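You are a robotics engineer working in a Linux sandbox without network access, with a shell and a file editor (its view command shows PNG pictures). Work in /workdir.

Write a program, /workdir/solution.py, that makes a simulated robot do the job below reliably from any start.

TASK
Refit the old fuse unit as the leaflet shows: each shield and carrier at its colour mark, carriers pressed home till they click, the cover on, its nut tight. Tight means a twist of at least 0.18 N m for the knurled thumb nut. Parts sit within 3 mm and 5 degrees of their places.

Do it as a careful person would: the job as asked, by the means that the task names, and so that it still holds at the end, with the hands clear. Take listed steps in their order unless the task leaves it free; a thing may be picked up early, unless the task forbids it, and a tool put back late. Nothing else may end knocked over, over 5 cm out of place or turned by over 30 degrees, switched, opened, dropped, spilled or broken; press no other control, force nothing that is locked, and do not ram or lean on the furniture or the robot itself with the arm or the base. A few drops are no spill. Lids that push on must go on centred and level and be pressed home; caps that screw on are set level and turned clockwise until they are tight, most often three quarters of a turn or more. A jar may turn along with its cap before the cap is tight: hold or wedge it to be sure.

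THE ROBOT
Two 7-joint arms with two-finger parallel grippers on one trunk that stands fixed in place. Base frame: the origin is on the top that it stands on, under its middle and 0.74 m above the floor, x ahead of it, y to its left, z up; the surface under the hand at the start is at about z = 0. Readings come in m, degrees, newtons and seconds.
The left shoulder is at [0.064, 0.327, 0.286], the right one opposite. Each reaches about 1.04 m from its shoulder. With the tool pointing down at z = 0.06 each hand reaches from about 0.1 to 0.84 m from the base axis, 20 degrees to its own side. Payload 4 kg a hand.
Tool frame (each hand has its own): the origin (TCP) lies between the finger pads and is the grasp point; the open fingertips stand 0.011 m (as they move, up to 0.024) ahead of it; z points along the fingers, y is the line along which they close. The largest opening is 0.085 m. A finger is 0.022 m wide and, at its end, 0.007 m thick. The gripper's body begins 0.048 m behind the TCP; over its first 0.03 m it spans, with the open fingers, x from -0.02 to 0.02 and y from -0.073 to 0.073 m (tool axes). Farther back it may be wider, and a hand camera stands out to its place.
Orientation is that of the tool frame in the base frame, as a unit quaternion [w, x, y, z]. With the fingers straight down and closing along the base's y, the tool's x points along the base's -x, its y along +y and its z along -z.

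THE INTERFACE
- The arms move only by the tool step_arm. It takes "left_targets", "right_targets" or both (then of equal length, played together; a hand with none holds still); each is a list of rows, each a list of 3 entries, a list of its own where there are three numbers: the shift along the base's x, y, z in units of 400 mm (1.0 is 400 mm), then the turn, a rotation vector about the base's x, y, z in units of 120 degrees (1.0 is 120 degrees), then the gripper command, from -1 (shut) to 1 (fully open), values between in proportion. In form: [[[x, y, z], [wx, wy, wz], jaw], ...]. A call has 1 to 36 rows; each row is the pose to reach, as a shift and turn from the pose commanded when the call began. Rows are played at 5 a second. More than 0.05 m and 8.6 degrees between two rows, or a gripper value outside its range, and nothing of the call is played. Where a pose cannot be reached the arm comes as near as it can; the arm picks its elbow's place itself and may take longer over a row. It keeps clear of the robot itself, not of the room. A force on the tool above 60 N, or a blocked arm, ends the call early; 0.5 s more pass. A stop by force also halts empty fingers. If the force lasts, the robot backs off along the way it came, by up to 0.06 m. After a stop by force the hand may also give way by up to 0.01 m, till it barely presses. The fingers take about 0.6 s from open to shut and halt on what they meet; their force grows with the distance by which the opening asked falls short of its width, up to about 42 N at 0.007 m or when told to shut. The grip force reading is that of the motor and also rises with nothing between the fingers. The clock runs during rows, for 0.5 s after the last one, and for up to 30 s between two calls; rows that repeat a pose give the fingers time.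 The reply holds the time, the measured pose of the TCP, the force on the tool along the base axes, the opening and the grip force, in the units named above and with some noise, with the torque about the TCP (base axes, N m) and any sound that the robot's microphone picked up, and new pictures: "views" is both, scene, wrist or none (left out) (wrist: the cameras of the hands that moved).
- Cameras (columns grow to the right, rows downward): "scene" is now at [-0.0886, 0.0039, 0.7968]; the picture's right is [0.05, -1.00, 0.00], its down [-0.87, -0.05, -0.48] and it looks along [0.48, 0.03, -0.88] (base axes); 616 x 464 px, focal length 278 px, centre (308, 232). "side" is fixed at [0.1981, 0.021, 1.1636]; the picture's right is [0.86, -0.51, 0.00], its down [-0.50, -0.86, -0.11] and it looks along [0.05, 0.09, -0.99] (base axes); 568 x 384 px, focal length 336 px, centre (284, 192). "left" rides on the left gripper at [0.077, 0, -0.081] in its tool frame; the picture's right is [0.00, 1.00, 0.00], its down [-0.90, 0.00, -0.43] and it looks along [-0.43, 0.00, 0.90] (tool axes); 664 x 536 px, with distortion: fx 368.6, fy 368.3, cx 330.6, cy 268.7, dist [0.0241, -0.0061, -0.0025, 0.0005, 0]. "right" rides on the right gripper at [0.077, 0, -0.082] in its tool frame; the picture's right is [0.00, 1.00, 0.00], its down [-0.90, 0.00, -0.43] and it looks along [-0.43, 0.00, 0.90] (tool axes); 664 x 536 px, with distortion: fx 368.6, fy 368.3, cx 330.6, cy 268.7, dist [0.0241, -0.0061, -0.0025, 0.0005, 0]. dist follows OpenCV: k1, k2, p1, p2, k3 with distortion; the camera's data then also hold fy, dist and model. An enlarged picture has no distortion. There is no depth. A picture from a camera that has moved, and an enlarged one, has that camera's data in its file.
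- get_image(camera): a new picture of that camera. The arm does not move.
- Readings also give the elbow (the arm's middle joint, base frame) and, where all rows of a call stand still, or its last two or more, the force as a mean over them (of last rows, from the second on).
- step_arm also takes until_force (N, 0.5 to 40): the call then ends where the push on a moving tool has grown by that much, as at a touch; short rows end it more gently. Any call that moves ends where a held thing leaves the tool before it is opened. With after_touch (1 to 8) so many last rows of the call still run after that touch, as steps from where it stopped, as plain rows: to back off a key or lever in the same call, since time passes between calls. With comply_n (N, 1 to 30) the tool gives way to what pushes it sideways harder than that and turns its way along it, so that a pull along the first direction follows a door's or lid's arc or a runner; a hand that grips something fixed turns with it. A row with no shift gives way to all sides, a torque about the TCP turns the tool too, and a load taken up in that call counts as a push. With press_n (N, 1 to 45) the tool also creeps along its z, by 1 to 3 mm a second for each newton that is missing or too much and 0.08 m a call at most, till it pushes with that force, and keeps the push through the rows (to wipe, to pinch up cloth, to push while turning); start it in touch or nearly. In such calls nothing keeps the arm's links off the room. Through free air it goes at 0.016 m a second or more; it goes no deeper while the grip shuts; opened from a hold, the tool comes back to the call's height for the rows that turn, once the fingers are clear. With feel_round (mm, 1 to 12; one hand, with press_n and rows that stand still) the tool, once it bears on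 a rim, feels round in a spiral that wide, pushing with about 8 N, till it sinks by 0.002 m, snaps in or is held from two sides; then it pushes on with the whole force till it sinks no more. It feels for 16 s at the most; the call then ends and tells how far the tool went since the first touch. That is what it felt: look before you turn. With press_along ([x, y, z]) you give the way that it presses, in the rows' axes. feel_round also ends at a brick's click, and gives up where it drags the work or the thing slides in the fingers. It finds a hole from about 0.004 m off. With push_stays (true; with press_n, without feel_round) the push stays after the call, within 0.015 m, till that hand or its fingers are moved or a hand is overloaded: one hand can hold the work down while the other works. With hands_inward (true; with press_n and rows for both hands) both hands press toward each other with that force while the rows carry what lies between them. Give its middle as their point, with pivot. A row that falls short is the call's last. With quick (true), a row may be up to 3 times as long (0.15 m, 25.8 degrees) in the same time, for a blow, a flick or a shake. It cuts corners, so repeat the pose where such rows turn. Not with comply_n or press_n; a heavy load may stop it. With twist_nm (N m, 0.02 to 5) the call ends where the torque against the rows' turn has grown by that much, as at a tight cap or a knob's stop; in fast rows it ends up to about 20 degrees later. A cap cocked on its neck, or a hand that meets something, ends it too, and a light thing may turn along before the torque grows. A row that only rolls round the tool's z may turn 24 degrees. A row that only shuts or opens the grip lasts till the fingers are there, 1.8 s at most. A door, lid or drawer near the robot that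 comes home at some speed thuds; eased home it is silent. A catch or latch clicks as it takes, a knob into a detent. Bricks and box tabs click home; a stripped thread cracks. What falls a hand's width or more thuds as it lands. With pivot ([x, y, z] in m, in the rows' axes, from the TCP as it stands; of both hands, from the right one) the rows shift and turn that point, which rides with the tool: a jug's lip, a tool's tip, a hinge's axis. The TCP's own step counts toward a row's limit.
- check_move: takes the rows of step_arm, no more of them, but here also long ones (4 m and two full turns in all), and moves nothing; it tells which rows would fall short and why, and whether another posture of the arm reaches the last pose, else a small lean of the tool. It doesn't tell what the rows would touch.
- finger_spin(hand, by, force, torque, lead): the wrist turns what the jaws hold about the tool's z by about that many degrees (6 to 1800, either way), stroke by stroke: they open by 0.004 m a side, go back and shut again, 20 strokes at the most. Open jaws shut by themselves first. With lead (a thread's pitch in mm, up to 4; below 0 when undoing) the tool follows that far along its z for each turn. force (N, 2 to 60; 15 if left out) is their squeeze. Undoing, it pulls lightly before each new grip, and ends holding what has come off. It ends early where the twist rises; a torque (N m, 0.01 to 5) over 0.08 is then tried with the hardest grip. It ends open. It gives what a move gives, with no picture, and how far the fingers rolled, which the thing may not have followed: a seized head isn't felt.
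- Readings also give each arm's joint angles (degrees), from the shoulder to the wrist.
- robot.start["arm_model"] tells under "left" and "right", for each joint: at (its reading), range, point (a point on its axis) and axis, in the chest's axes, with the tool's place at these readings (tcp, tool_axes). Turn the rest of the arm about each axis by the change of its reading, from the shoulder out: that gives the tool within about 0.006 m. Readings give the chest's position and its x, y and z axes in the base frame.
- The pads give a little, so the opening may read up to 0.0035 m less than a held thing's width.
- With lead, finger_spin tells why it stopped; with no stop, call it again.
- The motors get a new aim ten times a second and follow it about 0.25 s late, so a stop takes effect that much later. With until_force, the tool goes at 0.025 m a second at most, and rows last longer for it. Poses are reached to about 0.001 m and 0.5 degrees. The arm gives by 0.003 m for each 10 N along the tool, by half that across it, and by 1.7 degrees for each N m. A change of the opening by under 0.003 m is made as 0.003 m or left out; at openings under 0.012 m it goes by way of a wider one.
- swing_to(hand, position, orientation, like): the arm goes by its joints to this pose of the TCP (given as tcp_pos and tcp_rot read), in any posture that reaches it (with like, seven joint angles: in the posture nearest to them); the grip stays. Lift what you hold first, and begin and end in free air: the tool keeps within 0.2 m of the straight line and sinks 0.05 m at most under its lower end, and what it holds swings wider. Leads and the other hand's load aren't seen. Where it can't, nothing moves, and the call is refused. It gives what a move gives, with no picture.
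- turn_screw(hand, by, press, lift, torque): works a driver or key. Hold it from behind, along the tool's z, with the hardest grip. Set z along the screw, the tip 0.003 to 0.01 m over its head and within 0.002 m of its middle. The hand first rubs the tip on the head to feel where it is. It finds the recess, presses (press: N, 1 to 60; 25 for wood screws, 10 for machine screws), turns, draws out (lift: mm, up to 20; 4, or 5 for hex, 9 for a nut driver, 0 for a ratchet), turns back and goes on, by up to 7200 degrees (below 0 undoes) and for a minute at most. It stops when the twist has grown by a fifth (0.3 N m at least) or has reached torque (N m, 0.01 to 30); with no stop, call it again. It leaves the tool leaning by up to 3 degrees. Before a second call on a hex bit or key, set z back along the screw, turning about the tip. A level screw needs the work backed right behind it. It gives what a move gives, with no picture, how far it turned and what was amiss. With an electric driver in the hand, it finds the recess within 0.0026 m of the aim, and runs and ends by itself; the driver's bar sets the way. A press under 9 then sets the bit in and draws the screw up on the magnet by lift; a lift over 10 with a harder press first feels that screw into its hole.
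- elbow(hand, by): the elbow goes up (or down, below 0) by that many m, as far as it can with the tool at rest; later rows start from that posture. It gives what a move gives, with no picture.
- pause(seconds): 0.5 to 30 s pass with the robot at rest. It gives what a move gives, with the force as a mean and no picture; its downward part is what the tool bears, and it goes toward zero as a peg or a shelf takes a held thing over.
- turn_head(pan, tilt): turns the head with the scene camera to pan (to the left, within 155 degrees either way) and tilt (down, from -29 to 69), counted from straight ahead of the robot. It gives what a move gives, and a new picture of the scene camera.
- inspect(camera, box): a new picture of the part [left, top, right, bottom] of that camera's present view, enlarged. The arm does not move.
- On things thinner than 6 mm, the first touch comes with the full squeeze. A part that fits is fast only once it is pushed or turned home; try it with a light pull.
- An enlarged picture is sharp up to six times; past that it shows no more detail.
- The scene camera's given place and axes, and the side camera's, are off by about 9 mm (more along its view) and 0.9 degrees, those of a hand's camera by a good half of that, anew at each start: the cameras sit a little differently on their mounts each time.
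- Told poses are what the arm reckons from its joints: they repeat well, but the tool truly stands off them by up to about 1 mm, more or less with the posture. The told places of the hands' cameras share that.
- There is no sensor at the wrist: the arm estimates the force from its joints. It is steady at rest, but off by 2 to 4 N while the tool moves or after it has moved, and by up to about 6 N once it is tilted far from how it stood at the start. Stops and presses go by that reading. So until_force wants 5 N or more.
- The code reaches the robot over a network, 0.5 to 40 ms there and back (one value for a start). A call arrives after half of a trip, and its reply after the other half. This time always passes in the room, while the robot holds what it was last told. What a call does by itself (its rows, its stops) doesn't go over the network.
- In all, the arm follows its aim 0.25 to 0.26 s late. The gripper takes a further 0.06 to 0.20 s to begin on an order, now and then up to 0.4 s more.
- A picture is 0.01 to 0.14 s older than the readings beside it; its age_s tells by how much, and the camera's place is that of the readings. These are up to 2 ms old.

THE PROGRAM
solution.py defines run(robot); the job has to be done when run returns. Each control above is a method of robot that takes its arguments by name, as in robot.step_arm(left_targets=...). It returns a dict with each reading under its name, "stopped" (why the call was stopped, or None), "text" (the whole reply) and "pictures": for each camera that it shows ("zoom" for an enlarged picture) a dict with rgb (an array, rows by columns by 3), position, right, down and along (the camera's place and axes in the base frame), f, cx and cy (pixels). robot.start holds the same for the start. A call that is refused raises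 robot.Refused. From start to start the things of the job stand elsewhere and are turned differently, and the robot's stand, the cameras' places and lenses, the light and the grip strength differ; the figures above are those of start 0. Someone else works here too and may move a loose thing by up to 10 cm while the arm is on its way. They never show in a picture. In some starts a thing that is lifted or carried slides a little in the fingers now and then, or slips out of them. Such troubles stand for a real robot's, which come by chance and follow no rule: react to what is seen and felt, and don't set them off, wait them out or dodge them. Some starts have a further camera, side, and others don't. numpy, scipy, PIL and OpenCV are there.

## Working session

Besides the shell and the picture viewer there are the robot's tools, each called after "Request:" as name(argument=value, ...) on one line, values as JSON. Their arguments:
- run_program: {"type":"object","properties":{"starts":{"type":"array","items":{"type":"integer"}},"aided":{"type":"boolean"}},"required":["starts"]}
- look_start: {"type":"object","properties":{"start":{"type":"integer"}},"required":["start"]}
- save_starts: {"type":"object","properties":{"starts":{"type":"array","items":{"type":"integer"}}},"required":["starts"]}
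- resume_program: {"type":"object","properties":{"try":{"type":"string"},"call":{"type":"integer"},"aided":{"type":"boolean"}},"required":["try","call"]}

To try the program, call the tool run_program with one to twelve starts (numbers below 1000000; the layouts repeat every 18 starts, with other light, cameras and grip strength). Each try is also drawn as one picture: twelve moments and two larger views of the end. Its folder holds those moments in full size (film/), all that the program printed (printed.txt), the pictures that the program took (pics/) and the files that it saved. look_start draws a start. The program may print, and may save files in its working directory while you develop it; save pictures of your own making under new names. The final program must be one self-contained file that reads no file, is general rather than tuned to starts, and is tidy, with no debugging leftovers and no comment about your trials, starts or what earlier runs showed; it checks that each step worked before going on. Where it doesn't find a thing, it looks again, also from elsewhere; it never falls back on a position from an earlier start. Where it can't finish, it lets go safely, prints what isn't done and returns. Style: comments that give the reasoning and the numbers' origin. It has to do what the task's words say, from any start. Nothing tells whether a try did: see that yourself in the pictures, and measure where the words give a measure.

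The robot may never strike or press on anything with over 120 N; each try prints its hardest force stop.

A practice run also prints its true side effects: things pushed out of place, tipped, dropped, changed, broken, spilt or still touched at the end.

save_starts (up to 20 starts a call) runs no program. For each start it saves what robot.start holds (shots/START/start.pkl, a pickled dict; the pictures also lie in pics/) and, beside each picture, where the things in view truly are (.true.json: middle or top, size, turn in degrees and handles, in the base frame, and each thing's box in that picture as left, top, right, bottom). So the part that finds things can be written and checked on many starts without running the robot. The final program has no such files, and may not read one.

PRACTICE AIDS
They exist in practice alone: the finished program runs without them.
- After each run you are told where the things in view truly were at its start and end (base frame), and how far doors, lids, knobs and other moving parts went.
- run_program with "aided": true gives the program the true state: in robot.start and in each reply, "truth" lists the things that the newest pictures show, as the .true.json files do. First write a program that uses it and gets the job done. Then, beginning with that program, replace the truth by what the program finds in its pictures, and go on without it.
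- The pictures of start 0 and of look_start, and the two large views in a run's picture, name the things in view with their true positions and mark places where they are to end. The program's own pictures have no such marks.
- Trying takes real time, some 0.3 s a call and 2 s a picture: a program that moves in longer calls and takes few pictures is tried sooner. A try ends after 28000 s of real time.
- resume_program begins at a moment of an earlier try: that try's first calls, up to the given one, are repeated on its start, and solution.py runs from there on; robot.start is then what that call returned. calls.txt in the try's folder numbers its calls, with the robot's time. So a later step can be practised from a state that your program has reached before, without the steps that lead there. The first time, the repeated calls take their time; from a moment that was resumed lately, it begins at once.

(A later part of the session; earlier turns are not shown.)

Request:
run_program(starts=[54,55,56,57,58,59,60,61,62,63,64,65])

```text
start 54: the program ran to its end; ended at 1254 s after 677 calls; force stops 0; side effects: none; picture: runs/032_start54/film.png
truly, at the start (base frame, m): fuse shield middle [0.135, 0.265, 0.006], turned -104.0 degrees; fuse shield middle [0.326, 0.444, 0.006], turned -92.0 degrees; fuse shield middle [0.222, 0.324, 0.006], turned -173.0 degrees; fuse shield middle [0.371, 0.304, 0.006], turned -113.0 degrees; fuse shield middle [0.186, 0.497, 0.006], turned -147.0 degrees; fuse shield middle [0.288, 0.314, 0.006], turned -85.0 degrees; fuse cover middle [0.507, 0.412, 0.029], turned -12.0 degrees; fuse carrier middle [0.421, -0.266, 0.026], turned -87.0 degrees; fuse carrier middle [0.1, -0.052, 0.011], turned 116.0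 degrees; fuse carrier middle [0.423, -0.318, 0.026], turned -87.0 degrees; fuse carrier middle [0.339, -0.27, 0.026], turned -87.0 degrees; fuse carrier middle [0.135, -0.195, 0.011], turned -26.0 degrees; fuse carrier middle [0.418, -0.213, 0.026], turned -87.0 degrees; knurled thumb nut middle [0.196, -0.419, 0.008], turned -61.0 degrees; fuse unit leaflet middle [0.564, 0.054, 0.133], turned -98.0 degrees; carrier holder middle [0.38, -0.268, 0.011], turned -87.0 degrees
truly, at the end (base frame, m): fuse shield middle [0.295, 0.182, 0.044], turned -90.0 degrees; fuse shield middle [0.295, 0.14, 0.044], turned -90.0 degrees; fuse shield middle [0.295, 0.1, 0.044], turned 90.0 degrees; fuse shield middle [0.295, 0.05, 0.044], turned -90.0 degrees; fuse shield middle [0.295, 0.008, 0.044], turned 90.0 degrees; fuse shield middle [0.295, -0.034, 0.044], turned -90.0 degrees; fuse cover middle [0.296, 0.074, 0.071], turned -90.0 degrees; fuse carrier middle [0.295, 0.182, 0.054], turned -90.0 degrees; fuse carrier middle [0.295, 0.14, 0.054], turned 90.0 degrees; fuse carrier middle [0.295, 0.1, 0.054], turned -90.0 degrees; fuse carrier middle [0.295, 0.05, 0.054], turned -90.0 degrees; fuse carrier middle [0.295, 0.008, 0.054], turned 90.0 degrees; fuse carrier middle [0.295, -0.034, 0.054], turned -90.0 degrees; knurled thumb nut middle [0.295, 0.075, 0.093], turned 48.0 degrees
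Trying again: the fingers did not close on the white shield
The fuse unit is refitted.

start 55: the program ran to its end; ended at 1416 s after 766 calls; force stops 0; side effects: none; picture: runs/032_start55/film.png
truly, at the start (base frame, m): fuse shield middle [0.159, 0.304, 0.006], turned -121.0 degrees; fuse shield middle [0.386, 0.628, 0.006], turned 108.0 degrees; fuse shield middle [0.174, 0.402, 0.006], turned -119.0 degrees; fuse shield middle [0.355, 0.397, 0.006], turned -80.0 degrees; fuse shield middle [0.179, 0.544, 0.006], turned 154.0 degrees; fuse shield middle [0.257, 0.502, 0.006], turned -78.0 degrees; fuse cover middle [0.539, 0.386, 0.029], turned 164.0 degrees; fuse carrier middle [0.346, -0.158, 0.026], turned -90.0 degrees; fuse carrier middle [0.147, 0.035, 0.011], turned 88.0 degrees; fuse carrier middle [0.346, -0.211, 0.026], turned -90.0 degrees; fuse carrier middle [0.139, -0.15, 0.011], turned -115.0 degrees; fuse carrier middle [0.294, -0.3, 0.011], turned -121.0 degrees; fuse carrier middle [0.412, -0.118, 0.011], turned 90.0 degrees; knurled thumb nut middle [0.045, -0.198, 0.008], turned -46.0 degrees; fuse unit leaflet middle [0.564, 0.015, 0.133], turned -94.0 degrees; carrier holder middle [0.305, -0.158, 0.011], turned -90.0 degrees
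truly, at the end (base frame, m): fuse shield middle [0.295, 0.283, 0.044], turned 90.0 degrees; fuse shield middle [0.295, 0.242, 0.044], turned 90.0 degrees; fuse shield middle [0.295, 0.199, 0.044], turned -90.0 degrees; fuse shield middle [0.295, 0.151, 0.044], turned -90.0 degrees; fuse shield middle [0.295, 0.11, 0.044], turned 90.0 degrees; fuse shield middle [0.295, 0.067, 0.044], turned -90.0 degrees; fuse cover middle [0.296, 0.174, 0.071], turned 90.0 degrees; fuse carrier middle [0.295, 0.284, 0.054], turned -90.0 degrees; fuse carrier middle [0.295, 0.242, 0.054], turned -90.0 degrees; fuse carrier middle [0.295, 0.2, 0.054], turned -90.0 degrees; fuse carrier middle [0.295, 0.152, 0.054], turned 90.0 degrees; fuse carrier middle [0.295, 0.11, 0.054], turned 90.0 degrees; fuse carrier middle [0.295, 0.068, 0.054], turned 90.0 degrees; knurled thumb nut middle [0.295, 0.175, 0.093], turned 25.0 degrees
The fuse unit is refitted.

start 56: the program ran to its end; ended at 1212 s after 643 calls; force stops 0; side effects: none; picture: runs/032_start56/film.png
truly, at the start (base frame, m): fuse shield middle [0.146, 0.015, 0.006], turned -122.0 degrees; fuse shield middle [0.32, 0.269, 0.006], turned -119.0 degrees; fuse shield middle [0.197, 0.108, 0.006], turned -87.0 degrees; fuse shield middle [0.296, 0.105, 0.006], turned 81.0 degrees; fuse shield middle [0.239, 0.296, 0.006], turned -163.0 degrees; fuse shield middle [0.255, 0.202, 0.006], turned -58.0 degrees; fuse cover middle [0.461, 0.135, 0.029], turned -61.0 degrees; fuse carrier middle [0.346, -0.459, 0.026], turned -91.0 degrees; fuse carrier middle [0.144, -0.271, 0.011], turned 28.0 degrees; fuse carrier middle [0.239, -0.564, 0.011], turned 15.0 degrees; fuse carrier middle [0.056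, -0.464, 0.011], turned -171.0 degrees; fuse carrier middle [0.264, -0.512, 0.026], turned -90.0 degrees; fuse carrier middle [0.334, -0.366, 0.024], turned 159.0 degrees; knurled thumb nut middle [0.314, -0.655, 0.008], turned -179.0 degrees; fuse unit leaflet middle [0.579, -0.274, 0.133], turned -105.0 degrees; carrier holder middle [0.305, -0.46, 0.011], turned -91.0 degrees
truly, at the end (base frame, m): fuse shield middle [0.295, -0.017, 0.044], turned -90.0 degrees; fuse shield middle [0.295, -0.059, 0.044], turned -90.0 degrees; fuse shield middle [0.295, -0.1, 0.044], turned -90.0 degrees; fuse shield middle [0.295, -0.148, 0.044], turned 90.0 degrees; fuse shield middle [0.295, -0.19, 0.044], turned 90.0 degrees; fuse shield middle [0.295, -0.233, 0.044], turned -90.0 degrees; fuse cover middle [0.296, -0.125, 0.071], turned -90.0 degrees; fuse carrier middle [0.295, -0.016, 0.054], turned -90.0 degrees; fuse carrier middle [0.295, -0.06, 0.054], turned -90.0 degrees; fuse carrier middle [0.295, -0.1, 0.054], turned -90.0 degrees; fuse carrier middle [0.295, -0.148, 0.054], turned -90.0 degrees; fuse carrier middle [0.295, -0.19, 0.054], turned -90.0 degrees; fuse carrier middle [0.295, -0.233, 0.054], turned 91.0 degrees; knurled thumb nut middle [0.295, -0.125, 0.093], turned -118.0 degrees
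The fuse unit is refitted.

start 57: the program ran to its end; ended at 1301 s after 672 calls; force stops 0; side effects: none; picture: runs/032_start57/film.png
truly, at the start (base frame, m): fuse shield middle [0.079, 0.229, 0.006], turned 14.0 degrees; fuse shield middle [0.347, 0.418, 0.006], turned 166.0 degrees; fuse shield middle [0.229, 0.328, 0.006], turned 42.0 degrees; fuse shield middle [0.429, 0.153, 0.006], turned -79.0 degrees; fuse shield middle [0.163, 0.384, 0.006], turned 180.0 degrees; fuse shield middle [0.322, 0.348, 0.006], turned 74.0 degrees; fuse cover middle [0.485, 0.353, 0.029], turned -84.0 degrees; fuse carrier middle [0.417, -0.231, 0.026], turned -75.0 degrees; fuse carrier middle [0.213, -0.279, 0.011], turned 98.0 degrees; fuse carrier middle [0.431, -0.282, 0.026], turned -75.0 degrees; fuse carrier middle [0.338, -0.252, 0.026], turned -75.0 degrees; fuse carrier middle [0.176, -0.401, 0.011], turned -30.0 degrees; fuse carrier middle [0.403, -0.18, 0.026], turned -75.0 degrees; knurled thumb nut middle [0.302, -0.443, 0.008], turned -67.0 degrees; fuse unit leaflet middle [0.594, -0.103, 0.133], turned -91.0 degrees; carrier holder middle [0.378, -0.242, 0.011], turned -75.0 degrees
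truly, at the end (base frame, m): fuse shield middle [0.295, 0.183, 0.044], turned -90.0 degrees; fuse shield middle [0.295, 0.141, 0.044], turned 90.0 degrees; fuse shield middle [0.295, 0.099, 0.044], turned 90.0 degrees; fuse shield middle [0.295, 0.051, 0.044], turned -90.0 degrees; fuse shield middle [0.295, 0.009, 0.044], turned 89.0 degrees; fuse shield middle [0.295, -0.033, 0.044], turned 90.0 degrees; fuse cover middle [0.294, 0.075, 0.071], turned -90.0 degrees; fuse carrier middle [0.295, 0.184, 0.054], turned -90.0 degrees; fuse carrier middle [0.295, 0.142, 0.054], turned -90.0 degrees; fuse carrier middle [0.295, 0.1, 0.054], turned -90.0 degrees; fuse carrier middle [0.295, 0.052, 0.054], turned -90.0 degrees; fuse carrier middle [0.295, 0.009, 0.054], turned -91.0 degrees; fuse carrier middle [0.295, -0.032, 0.054], turned -90.0 degrees; knurled thumb nut middle [0.295, 0.075, 0.093], turned 19.0 degrees
Trying again: the fingers did not close on the white shield
Trying again: the red carrier left the fingers
The fuse unit is refitted.

start 58: the program ran to its end; ended at 1290 s after 717 calls; force stops 0; side effects: none; picture: runs/032_start58/film.png
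truly, at the start (base frame, m): fuse shield middle [0.205, 0.409, 0.006], turned -75.0 degrees; fuse shield middle [0.351, 0.532, 0.006], turned 43.0 degrees; fuse shield middle [0.138, 0.409, 0.006], turned 8.0 degrees; fuse shield middle [0.31, 0.41, 0.006], turned 61.0 degrees; fuse shield middle [0.255, 0.593, 0.006], turned 120.0 degrees; fuse shield middle [0.278, 0.476, 0.006], turned -66.0 degrees; fuse cover middle [0.555, 0.491, 0.029], turned -149.0 degrees; fuse carrier middle [0.372, -0.179, 0.026], turned -64.0 degrees; fuse carrier middle [0.155, -0.032, 0.011], turned 26.0 degrees; fuse carrier middle [0.396, -0.227, 0.026], turned -64.0 degrees; fuse carrier middle [0.134, -0.124, 0.011], turned 102.0 degrees; fuse carrier middle [0.322, -0.263, 0.026], turned -64.0 degrees; fuse carrier middle [0.398, -0.062, 0.022], turned -114.0 degrees; knurled thumb nut middle [0.088, -0.186, 0.008], turned -149.0 degrees; fuse unit leaflet middle [0.589, 0.128, 0.133], turned -82.0 degrees; carrier holder middle [0.335, -0.197, 0.011], turned -64.0 degrees
truly, at the end (base frame, m): fuse shield middle [0.295, 0.283, 0.044], turned -90.0 degrees; fuse shield middle [0.295, 0.241, 0.044], turned -90.0 degrees; fuse shield middle [0.295, 0.199, 0.044], turned -90.0 degrees; fuse shield middle [0.295, 0.152, 0.044], turned -90.0 degrees; fuse shield middle [0.295, 0.109, 0.044], turned 90.0 degrees; fuse shield middle [0.295, 0.066, 0.044], turned -90.0 degrees; fuse cover middle [0.296, 0.174, 0.071], turned 90.0 degrees; fuse carrier middle [0.295, 0.284, 0.054], turned -90.0 degrees; fuse carrier middle [0.295, 0.24, 0.054], turned 90.0 degrees; fuse carrier middle [0.295, 0.2, 0.054], turned -90.0 degrees; fuse carrier middle [0.295, 0.152, 0.054], turned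 -90.0 degrees; fuse carrier middle [0.295, 0.11, 0.054], turned -90.0 degrees; fuse carrier middle [0.295, 0.066, 0.054], turned -90.0 degrees; knurled thumb nut middle [0.295, 0.175, 0.093], turned -122.0 degrees
The fuse unit is refitted.

start 59: the program ran to its end; ended at 1139 s after 622 calls; force stops 0; side effects: none; picture: runs/032_start59/film.png
truly, at the start (base frame, m): fuse shield middle [0.132, -0.032, 0.006], turned -120.0 degrees; fuse shield middle [0.246, 0.093, 0.006], turned -171.0 degrees; fuse shield middle [0.205, 0.004, 0.006], turned 173.0 degrees; fuse shield middle [0.354, 0.002, 0.006], turned -24.0 degrees; fuse shield middle [0.079, 0.092, 0.006], turned -103.0 degrees; fuse shield middle [0.316, 0.106, 0.006], turned -98.0 degrees; fuse cover middle [0.442, 0.064, 0.029], turned -85.0 degrees; fuse carrier middle [0.475, -0.552, 0.011], turned 17.0 degrees; fuse carrier middle [0.083, -0.485, 0.011], turned 169.0 degrees; fuse carrier middle [0.455, -0.658, 0.011], turned -15.0 degrees; fuse carrier middle [0.264, -0.558, 0.026], turned -90.0 degrees; fuse carrier middle [0.264, -0.611, 0.026], turned -90.0 degrees; fuse carrier middle [0.358, -0.457, 0.022], turned -76.0 degrees; knurled thumb nut middle [0.233, -0.761, 0.008], turned 51.0 degrees; carrier holder middle [0.305, -0.558, 0.011], turned -90.0 degrees; fuse unit leaflet middle [0.625, -0.223, 0.133], turned -91.0 degrees
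truly, at the end (base frame, m): fuse shield middle [0.295, -0.118, 0.044], turned 90.0 degrees; fuse shield middle [0.295, -0.159, 0.044], turned 89.0 degrees; fuse shield middle [0.295, -0.201, 0.044], turned 90.0 degrees; fuse shield middle [0.295, -0.249, 0.044], turned -90.0 degrees; fuse shield middle [0.295, -0.291, 0.044], turned 90.0 degrees; fuse shield middle [0.295, -0.333, 0.044], turned -90.0 degrees; fuse cover middle [0.294, -0.225, 0.071], turned -90.0 degrees; fuse carrier middle [0.295, -0.117, 0.054], turned -90.0 degrees; fuse carrier middle [0.295, -0.159, 0.054], turned -91.0 degrees; fuse carrier middle [0.295, -0.2, 0.054], turned -90.0 degrees; fuse carrier middle [0.295, -0.249, 0.054], turned -90.0 degrees; fuse carrier middle [0.295, -0.291, 0.054], turned -90.0 degrees; fuse carrier middle [0.295, -0.332, 0.054], turned -90.0 degrees; knurled thumb nut middle [0.295, -0.225, 0.093], turned 109.0 degrees; carrier holder middle [0.305, -0.558, 0.011], turned -90.0 degrees
The fuse unit is refitted.

start 60: the program ran to its end; ended at 1365 s after 744 calls; force stops 0; side effects: none; picture: runs/032_start60/film.png
truly, at the start (base frame, m): fuse shield middle [0.091, 0.011, 0.006], turned -130.0 degrees; fuse shield middle [0.235, 0.381, 0.006], turned 131.0 degrees; fuse shield middle [0.126, 0.155, 0.006], turned -59.0 degrees; fuse shield middle [0.263, 0.195, 0.006], turned 37.0 degrees; fuse shield middle [0.011, 0.202, 0.006], turned 60.0 degrees; fuse shield middle [0.275, 0.271, 0.006], turned -121.0 degrees; fuse cover middle [0.423, 0.226, 0.029], turned -83.0 degrees; fuse carrier middle [0.422, -0.401, 0.026], turned -102.0 degrees; fuse carrier middle [0.075, -0.171, 0.011], turned 48.0 degrees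; fuse carrier middle [0.411, -0.453, 0.026], turned -102.0 degrees; fuse carrier middle [0.168, -0.324, 0.011], turned 37.0 degrees; fuse carrier middle [0.136, -0.409, 0.011], turned 77.0 degrees; fuse carrier middle [0.433, -0.349, 0.026], turned -102.0 degrees; knurled thumb nut middle [0.138, -0.59, 0.008], turned -96.0 degrees; carrier holder middle [0.382, -0.393, 0.011], turned -102.0 degrees; fuse unit leaflet middle [0.598, 0.002, 0.133], turned -91.0 degrees
truly, at the end (base frame, m): fuse shield middle [0.295, 0.083, 0.044], turned -90.0 degrees; fuse shield middle [0.295, 0.04, 0.044], turned 90.0 degrees; fuse shield middle [0.295, -0.001, 0.044], turned -90.0 degrees; fuse shield middle [0.295, -0.049, 0.044], turned 90.0 degrees; fuse shield middle [0.295, -0.091, 0.044], turned -90.0 degrees; fuse shield middle [0.295, -0.133, 0.044], turned -90.0 degrees; fuse cover middle [0.296, -0.024, 0.071], turned -90.0 degrees; fuse carrier middle [0.295, 0.084, 0.054], turned -90.0 degrees; fuse carrier middle [0.295, 0.04, 0.054], turned -90.0 degrees; fuse carrier middle [0.295, 0.0, 0.054], turned -90.0 degrees; fuse carrier middle [0.295, -0.05, 0.054], turned 90.0 degrees; fuse carrier middle [0.295, -0.09, 0.054], turned -90.0 degrees; fuse carrier middle [0.295, -0.132, 0.054], turned -90.0 degrees; knurled thumb nut middle [0.295, -0.025, 0.093], turned 0.0 degrees
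The fuse unit is refitted.

start 61: the program ran to its end; ended at 1351 s after 710 calls; force stops 0; side effects: none; picture: runs/032_start61/film.png
truly, at the start (base frame, m): fuse shield middle [0.118, 0.076, 0.006], turned -64.0 degrees; fuse shield middle [0.359, 0.336, 0.006], turned -60.0 degrees; fuse shield middle [0.255, 0.193, 0.006], turned -82.0 degrees; fuse shield middle [0.228, 0.13, 0.006], turned -67.0 degrees; fuse shield middle [0.343, 0.241, 0.006], turned -11.0 degrees; fuse shield middle [0.394, 0.112, 0.006], turned -12.0 degrees; fuse cover middle [0.551, 0.194, 0.029], turned -46.0 degrees; fuse carrier middle [0.363, -0.459, 0.026], turned -90.0 degrees; fuse carrier middle [0.226, -0.384, 0.011], turned 36.0 degrees; fuse carrier middle [0.318, -0.593, 0.011], turned 49.0 degrees; fuse carrier middle [0.149, -0.416, 0.011], turned -135.0 degrees; fuse carrier middle [0.199, -0.611, 0.011], turned -2.0 degrees; fuse carrier middle [0.363, -0.406, 0.026], turned -90.0 degrees; knurled thumb nut middle [0.27, -0.683, 0.008], turned -5.0 degrees; carrier holder middle [0.322, -0.46, 0.011], turned -90.0 degrees; fuse unit leaflet middle [0.538, -0.323, 0.133], turned -90.0 degrees
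truly, at the end (base frame, m): fuse shield middle [0.295, -0.017, 0.044], turned 90.0 degrees; fuse shield middle [0.295, -0.059, 0.044], turned -90.0 degrees; fuse shield middle [0.295, -0.101, 0.044], turned -90.0 degrees; fuse shield middle [0.295, -0.149, 0.044], turned -90.0 degrees; fuse shield middle [0.295, -0.191, 0.044], turned -90.0 degrees; fuse shield middle [0.295, -0.233, 0.044], turned -90.0 degrees; fuse cover middle [0.295, -0.126, 0.071], turned -90.0 degrees; fuse carrier middle [0.295, -0.016, 0.054], turned -90.0 degrees; fuse carrier middle [0.295, -0.058, 0.054], turned 90.0 degrees; fuse carrier middle [0.295, -0.1, 0.054], turned -90.0 degrees; fuse carrier middle [0.295, -0.148, 0.054], turned -90.0 degrees; fuse carrier middle [0.295, -0.19, 0.054], turned -90.0 degrees; fuse carrier middle [0.295, -0.232, 0.054], turned -90.0 degrees; knurled thumb nut middle [0.295, -0.125, 0.093], turned 62.0 degrees
Trying again: the white shield left the fingers
Trying again: the fingers did not close on the green shield
Trying again: the red carrier left the fingers
The fuse unit is refitted.

start 62: the program ran to its end; ended at 1380 s after 769 calls; force stops 0; side effects: none; picture: runs/032_start62/film.png
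truly, at the start (base frame, m): fuse shield middle [0.205, 0.418, 0.006], turned -62.0 degrees; fuse shield middle [0.334, 0.589, 0.006], turned 174.0 degrees; fuse shield middle [0.075, 0.519, 0.006], turned 101.0 degrees; fuse shield middle [0.356, 0.403, 0.006], turned -86.0 degrees; fuse shield middle [0.116, 0.445, 0.006], turned 52.0 degrees; fuse shield middle [0.339, 0.503, 0.006], turned -63.0 degrees; fuse cover middle [0.458, 0.49, 0.029], turned -97.0 degrees; fuse carrier middle [0.354, -0.148, 0.026], turned -87.0 degrees; fuse carrier middle [0.148, -0.016, 0.011], turned -61.0 degrees; fuse carrier middle [0.46, -0.144, 0.011], turned -17.0 degrees; fuse carrier middle [0.272, -0.152, 0.026], turned -87.0 degrees; fuse carrier middle [0.305, -0.279, 0.011], turned -33.0 degrees; fuse carrier middle [0.351, -0.095, 0.026], turned -87.0 degrees; knurled thumb nut middle [0.197, -0.334, 0.008], turned -5.0 degrees; fuse unit leaflet middle [0.63, 0.121, 0.133], turned -92.0 degrees; carrier holder middle [0.313, -0.15, 0.011], turned -87.0 degrees
truly, at the end (base frame, m): fuse shield middle [0.295, 0.283, 0.044], turned -90.0 degrees; fuse shield middle [0.295, 0.241, 0.044], turned 90.0 degrees; fuse shield middle [0.295, 0.199, 0.044], turned 90.0 degrees; fuse shield middle [0.295, 0.151, 0.044], turned -90.0 degrees; fuse shield middle [0.295, 0.108, 0.044], turned 90.0 degrees; fuse shield middle [0.295, 0.067, 0.044], turned -90.0 degrees; fuse cover middle [0.296, 0.175, 0.071], turned -90.0 degrees; fuse carrier middle [0.295, 0.282, 0.054], turned -90.0 degrees; fuse carrier middle [0.295, 0.24, 0.054], turned 90.0 degrees; fuse carrier middle [0.295, 0.198, 0.054], turned 90.0 degrees; fuse carrier middle [0.295, 0.15, 0.054], turned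 -90.0 degrees; fuse carrier middle [0.295, 0.108, 0.054], turned 90.0 degrees; fuse carrier middle [0.295, 0.066, 0.054], turned -90.0 degrees; knurled thumb nut middle [0.295, 0.175, 0.093], turned 80.0 degrees
Trying again: the red carrier left the fingers
The fuse unit is refitted.

start 63: the program ran to its end; ended at 1204 s after 656 calls; force stops 0; side effects: none; picture: runs/032_start63/film.png
truly, at the start (base frame, m): fuse shield middle [0.162, 0.329, 0.006], turned 162.0 degrees; fuse shield middle [0.339, 0.654, 0.006], turned -129.0 degrees; fuse shield middle [0.072, 0.48, 0.006], turned 78.0 degrees; fuse shield middle [0.236, 0.517, 0.006], turned -98.0 degrees; fuse shield middle [0.106, 0.56, 0.006], turned 172.0 degrees; fuse shield middle [0.335, 0.52, 0.006], turned -74.0 degrees; fuse cover middle [0.526, 0.6, 0.029], turned -136.0 degrees; fuse carrier middle [0.364, -0.071, 0.026], turned -63.0 degrees; fuse carrier middle [0.267, -0.06, 0.026], turned -63.0 degrees; fuse carrier middle [0.387, -0.118, 0.026], turned -63.0 degrees; fuse carrier middle [0.104, -0.005, 0.011], turned -164.0 degrees; fuse carrier middle [0.116, -0.119, 0.011], turned -10.0 degrees; fuse carrier middle [0.34, -0.024, 0.026], turned -63.0 degrees; knurled thumb nut middle [0.273, -0.234, 0.008], turned -156.0 degrees; fuse unit leaflet middle [0.616, 0.146, 0.133], turned -81.0 degrees; carrier holder middle [0.327, -0.089, 0.011], turned -63.0 degrees
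truly, at the end (base frame, m): fuse shield middle [0.295, 0.382, 0.044], turned 90.0 degrees; fuse shield middle [0.295, 0.34, 0.044], turned 90.0 degrees; fuse shield middle [0.295, 0.299, 0.044], turned -90.0 degrees; fuse shield middle [0.295, 0.251, 0.044], turned -90.0 degrees; fuse shield middle [0.295, 0.208, 0.044], turned 90.0 degrees; fuse shield middle [0.295, 0.166, 0.044], turned -90.0 degrees; fuse cover middle [0.295, 0.274, 0.071], turned 90.0 degrees; fuse carrier middle [0.295, 0.383, 0.054], turned -90.0 degrees; fuse carrier middle [0.295, 0.341, 0.054], turned -90.0 degrees; fuse carrier middle [0.295, 0.298, 0.054], turned -90.0 degrees; fuse carrier middle [0.295, 0.25, 0.054], turned 89.0 degrees; fuse carrier middle [0.295, 0.208, 0.054], turned 90.0 degrees; fuse carrier middle [0.295, 0.166, 0.054], turned -90.0 degrees; knurled thumb nut middle [0.295, 0.275, 0.093], turned -105.0 degrees
The fuse unit is refitted.

start 64: the program ran to its end; ended at 1382 s after 736 calls; force stops 0; side effects: none; picture: runs/032_start64/film.png
truly, at the start (base frame, m): fuse shield middle [0.087, 0.047, 0.006], turned -27.0 degrees; fuse shield middle [0.353, 0.188, 0.006], turned -91.0 degrees; fuse shield middle [0.152, 0.159, 0.006], turned 53.0 degrees; fuse shield middle [0.354, 0.12, 0.006], turned -69.0 degrees; fuse shield middle [0.323, 0.313, 0.006], turned 132.0 degrees; fuse shield middle [0.265, 0.164, 0.006], turned -125.0 degrees; fuse cover middle [0.496, 0.203, 0.029], turned 84.0 degrees; fuse carrier middle [0.346, -0.458, 0.026], turned -90.0 degrees; fuse carrier middle [0.262, -0.361, 0.022], turned -106.0 degrees; fuse carrier middle [0.452, -0.524, 0.011], turned 94.0 degrees; fuse carrier middle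 [0.156, -0.409, 0.022], turned -167.0 degrees; fuse carrier middle [0.264, -0.511, 0.026], turned -90.0 degrees; fuse carrier middle [0.435, -0.398, 0.011], turned -42.0 degrees; carrier holder middle [0.305, -0.458, 0.011], turned -90.0 degrees; fuse unit leaflet middle [0.603, -0.199, 0.133], turned -85.0 degrees
truly, at the end (base frame, m): fuse shield middle [0.295, -0.017, 0.044], turned 90.0 degrees; fuse shield middle [0.295, -0.06, 0.044], turned -90.0 degrees; fuse shield middle [0.295, -0.101, 0.044], turned 90.0 degrees; fuse shield middle [0.295, -0.149, 0.044], turned -90.0 degrees; fuse shield middle [0.295, -0.191, 0.044], turned 90.0 degrees; fuse shield middle [0.295, -0.234, 0.044], turned -90.0 degrees; fuse cover middle [0.296, -0.124, 0.071], turned 90.0 degrees; fuse carrier middle [0.295, -0.016, 0.054], turned -90.0 degrees; fuse carrier middle [0.295, -0.06, 0.054], turned -90.0 degrees; fuse carrier middle [0.295, -0.1, 0.054], turned 90.0 degrees; fuse carrier middle [0.295, -0.148, 0.054], turned -90.0 degrees; fuse carrier middle [0.295, -0.19, 0.054], turned -90.0 degrees; fuse carrier middle [0.295, -0.234, 0.054], turned 90.0 degrees; knurled thumb nut middle [0.295, -0.125, 0.093], turned 137.0 degrees
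Trying again: the green carrier left the fingers
The fuse unit is refitted.

start 65: the program ran to its end; ended at 1230 s after 661 calls; force stops 0; side effects: none; picture: runs/032_start65/film.png
truly, at the start (base frame, m): fuse shield middle [0.078, -0.107, 0.006], turned -107.0 degrees; fuse shield middle [0.304, 0.163, 0.006], turned 167.0 degrees; fuse shield middle [0.184, 0.056, 0.006], turned -154.0 degrees; fuse shield middle [0.322, -0.014, 0.006], turned -91.0 degrees; fuse shield middle [0.131, 0.175, 0.006], turned 27.0 degrees; fuse shield middle [0.273, 0.079, 0.006], turned 148.0 degrees; fuse cover middle [0.43, 0.055, 0.029], turned 96.0 degrees; fuse carrier middle [0.491, -0.483, 0.011], turned -67.0 degrees; fuse carrier middle [0.252, -0.527, 0.026], turned -98.0 degrees; fuse carrier middle [0.319, -0.643, 0.026], turned -98.0 degrees; fuse carrier middle [0.245, -0.579, 0.026], turned -98.0 degrees; fuse carrier middle [0.238, -0.632, 0.026], turned -98.0 degrees; fuse carrier middle [0.406, -0.544, 0.011], turned 90.0 degrees; knurled thumb nut middle [0.119, -0.617, 0.008], turned -111.0 degrees; fuse unit leaflet middle [0.61, -0.204, 0.133], turned -94.0 degrees; carrier holder middle [0.285, -0.585, 0.011], turned -98.0 degrees
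truly, at the end (base frame, m): fuse shield middle [0.295, -0.117, 0.044], turned -90.0 degrees; fuse shield middle [0.295, -0.159, 0.044], turned 90.0 degrees; fuse shield middle [0.295, -0.201, 0.044], turned -90.0 degrees; fuse shield middle [0.295, -0.249, 0.044], turned -90.0 degrees; fuse shield middle [0.295, -0.292, 0.044], turned -90.0 degrees; fuse shield middle [0.295, -0.333, 0.044], turned 90.0 degrees; fuse cover middle [0.295, -0.226, 0.071], turned 90.0 degrees; fuse carrier middle [0.295, -0.116, 0.054], turned 90.0 degrees; fuse carrier middle [0.295, -0.158, 0.054], turned -90.0 degrees; fuse carrier middle [0.295, -0.2, 0.054], turned -90.0 degrees; fuse carrier middle [0.295, -0.249, 0.054], turned -90.0 degrees; fuse carrier middle [0.295, -0.291, 0.054], turned -90.0 degrees; fuse carrier middle [0.295, -0.334, 0.054], turned -90.0 degrees; knurled thumb nut middle [0.295, -0.225, 0.093], turned -26.0 degrees; carrier holder middle [0.285, -0.585, 0.011], turned -98.0 degrees
Trying again: the white carrier gets no nearer to its seat
The fuse unit is refitted.
```

```bash
cd /workdir; ls runs/032_start54 | head; ls runs/032_start54/pics | wc -l; sed -n 1,75p runs/032_start54/calls.txt | cut -c1-200
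```

```text
calls.txt
film
film.png
pics
printed.txt
solution.py
280
1 10.2 s swing_to
2 14.5 s swing_to
3 18.7 s swing_to
4 19.8 s turn_head
5 19.8 s get_image
6 20.8 s inspect
7 23.6 s swing_to
8 26.2 s swing_to
9 26.2 s get_image
10 30.3 s swing_to
11 30.4 s get_image
12 39.7 s swing_to
13 39.7 s get_image
14 43.8 s swing_to
15 47.6 s swing_to
16 51.6 s swing_to
17 55.5 s swing_to
18 55.5 s get_image
19 60.7 s swing_to
20 60.7 s get_image
21 70.2 s swing_to
22 70.3 s get_image
23 73.1 s swing_to
24 78.5 s swing_to
25 78.5 s get_image
26 78.7 s inspect
27 79.8 s inspect
28 81.2 s inspect
29 83.8 s inspect
30 86.8 s inspect
31 88.4 s inspect
32 92.8 s swing_to
33 92.8 s get_image
34 96.9 s swing_to
35 98.7 s swing_to
36 98.7 s get_image
37 99.1 s get_image
38 101.0 s step_arm
39 104.8 s swing_to
40 107.8 s swing_to
41 110.8 s swing_to
42 110.8 s get_image
43 113.3 s step_arm
44 117.9 s step_arm
45 118.8 s step_arm
46 119.7 s step_arm
47 120.7 s step_arm
48 122.2 s step_arm
49 123.5 s step_arm
50 125.0 s step_arm
51 125.0 s get_image
52 126.6 s step_arm
53 129.9 s swing_to
54 132.6 s swing_to
55 132.6 s get_image
56 134.8 s step_arm
57 138.7 s step_arm
58 139.6 s step_arm
59 140.5 s step_arm
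60 141.5 s step_arm
61 143.1 s step_arm
62 143.1 s get_image
63 144.8 s step_arm
64 144.8 s get_image
65 149.0 s swing_to
66 149.1 s get_image
67 150.1 s step_arm
68 153.7 s step_arm
69 154.6 s step_arm
70 155.5 s step_arm
71 156.4 s step_arm
72 157.7 s step_arm
73 159.0 s step_arm
74 160.6 s step_arm
75 162.1 s step_arm
```

View /workdir/runs/032_start65/film.png

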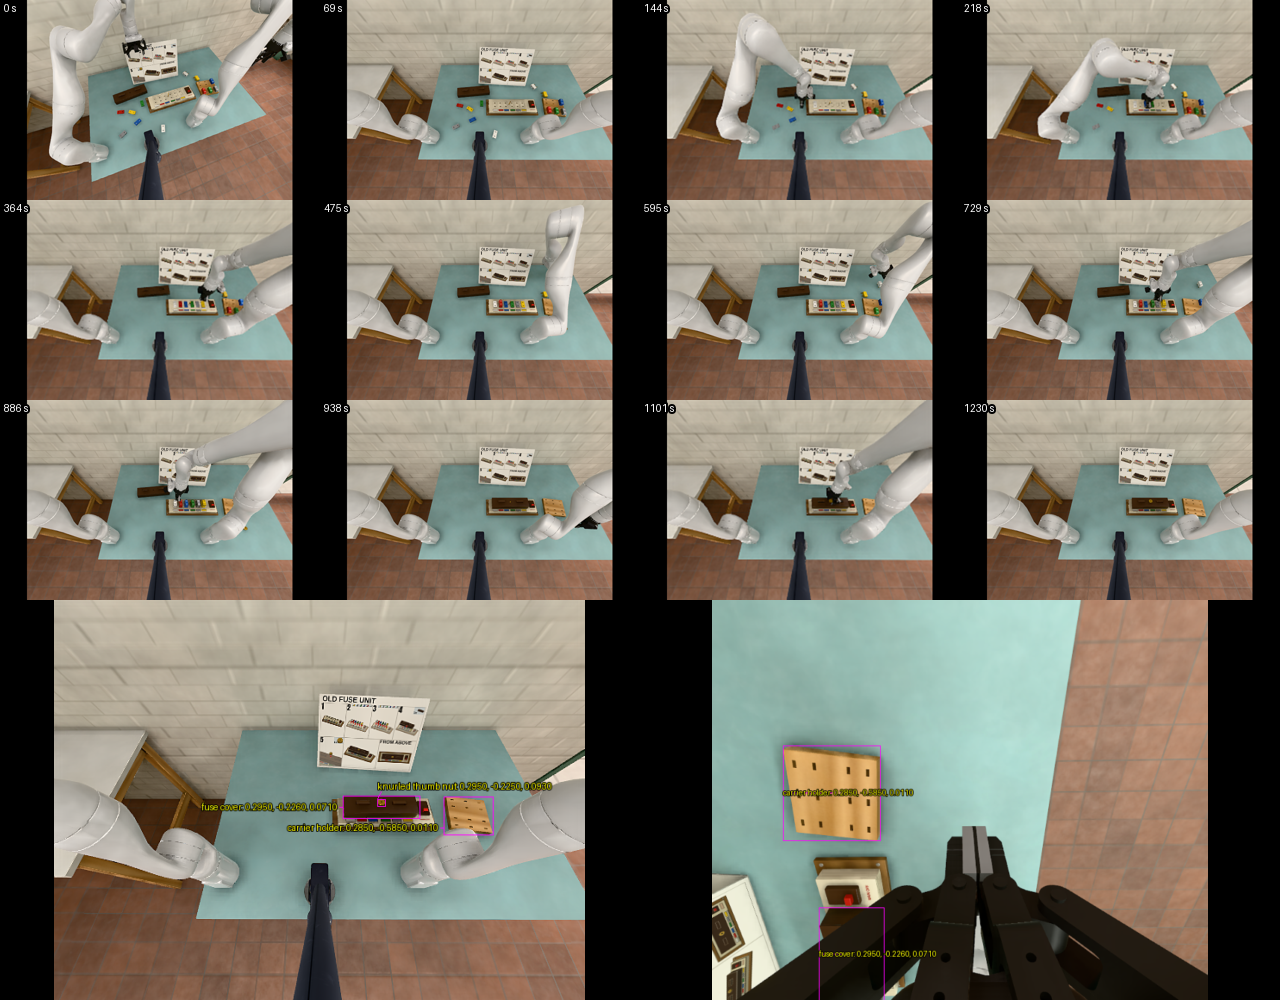

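```bash
cd /workdir && ls runs/032_start54/pics | head -50 | tr '\n' ' '; cat mont.py | head -20; for s in 57 61; do echo; echo $s; sed -n 30,70p runs/032_start$s/calls.txt | awk '{printf "%s:%s ",$1,$4}'; done
```

```text
000_left.json 000_left.png 000_right.json 000_right.png 000_scene.json 000_scene.png 000_side.json 000_side.png 006_scene.json 006_scene.png 007_scene.json 007_scene.png 008_zoom.json 008_zoom.png 012_left.json 012_left.png 014_left.json 014_left.png 017_left.json 017_left.png 024_right.json 024_right.png 027_right.json 027_right.png 030_right.json 030_right.png 034_scene.json 034_scene.png 035_zoom.json 035_zoom.png 036_zoom.json 036_zoom.png 037_zoom.json 037_zoom.png 038_zoom.json 038_zoom.png 040_zoom.json 040_zoom.png 041_zoom.json 041_zoom.png 044_left.json 044_left.png 048_right.json 048_right.png 049_scene.json 049_scene.png 056_right.json 056_right.png 067_scene.json 067_scene.png import sys,cv2,numpy as np
# usage: mont.py out cols scale files...
out,cols,sc=sys.argv[1],int(sys.argv[2]),float(sys.argv[3]); fs=sys.argv[4:]
ims=[cv2.imread(f) for f in fs]
W=int(max(i.shape[1] for i in ims)*sc); H=int(max(i.shape[0] for i in ims)*sc)
T=np.zeros((H*((len(ims)+cols-1)//cols),W*cols,3),np.uint8)
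for k,(i,f) in enumerate(zip(ims,fs)):
    i=cv2.resize(i,None,fx=sc,fy=sc,interpolation=cv2.INTER_AREA if sc<1 else cv2.INTER_CUBIC)[:H,:W].copy()
    cv2.putText(i,f.split('/')[-1][:-4],(4,14),0,.45,(0,0,255),1)
    T[k//cols*H:k//cols*H+i.shape[0],k%cols*W:k%cols*W+i.shape[1]]=i
cv2.imwrite(out,T)

57
30:inspect 31:inspect 32:swing_to 33:get_image 34:swing_to 35:swing_to 36:get_image 37:get_image 38:step_arm 39:swing_to 40:swing_to 41:swing_to 42:get_image 43:step_arm 44:step_arm 45:step_arm 46:step_arm 47:step_arm 48:step_arm 49:get_image 50:step_arm 51:get_image 52:swing_to 53:get_image 54:step_arm 55:step_arm 56:step_arm 57:step_arm 58:step_arm 59:step_arm 60:step_arm 61:step_arm 62:step_arm 63:get_image 64:step_arm 65:step_arm 66:step_arm 67:step_arm 68:step_arm 69:get_image 70:step_arm 
61
30:inspect 31:inspect 32:swing_to 33:get_image 34:swing_to 35:get_image 36:get_image 37:step_arm 38:swing_to 39:swing_to 40:swing_to 41:get_image 42:step_arm 43:step_arm 44:step_arm 45:step_arm 46:step_arm 47:step_arm 48:get_image 49:step_arm 50:get_image 51:swing_to 52:swing_to 53:get_image 54:get_image 55:step_arm 56:swing_to 57:get_image 58:step_arm 59:step_arm 60:step_arm 61:step_arm 62:step_arm 63:step_arm 64:step_arm 65:step_arm 66:get_image 67:swing_to 68:get_image 69:step_arm 70:step_arm 
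```

```bash
cd /workdir && P=runs/032_start54/pics; ls $P | grep png | sed -n 24,32p | tr '\n' ' '; python3 mont.py v/a.png 2 1 $P/056_right.png $(ls $P/*_right.png | sed -n 7p) $P/049_scene.png $P/067_scene.png
```

```text
056_right.png 067_scene.png 072_right.png 080_right.png 082_scene.png 084_right.png 096_right.png 102_scene.png 105_right.png 
```

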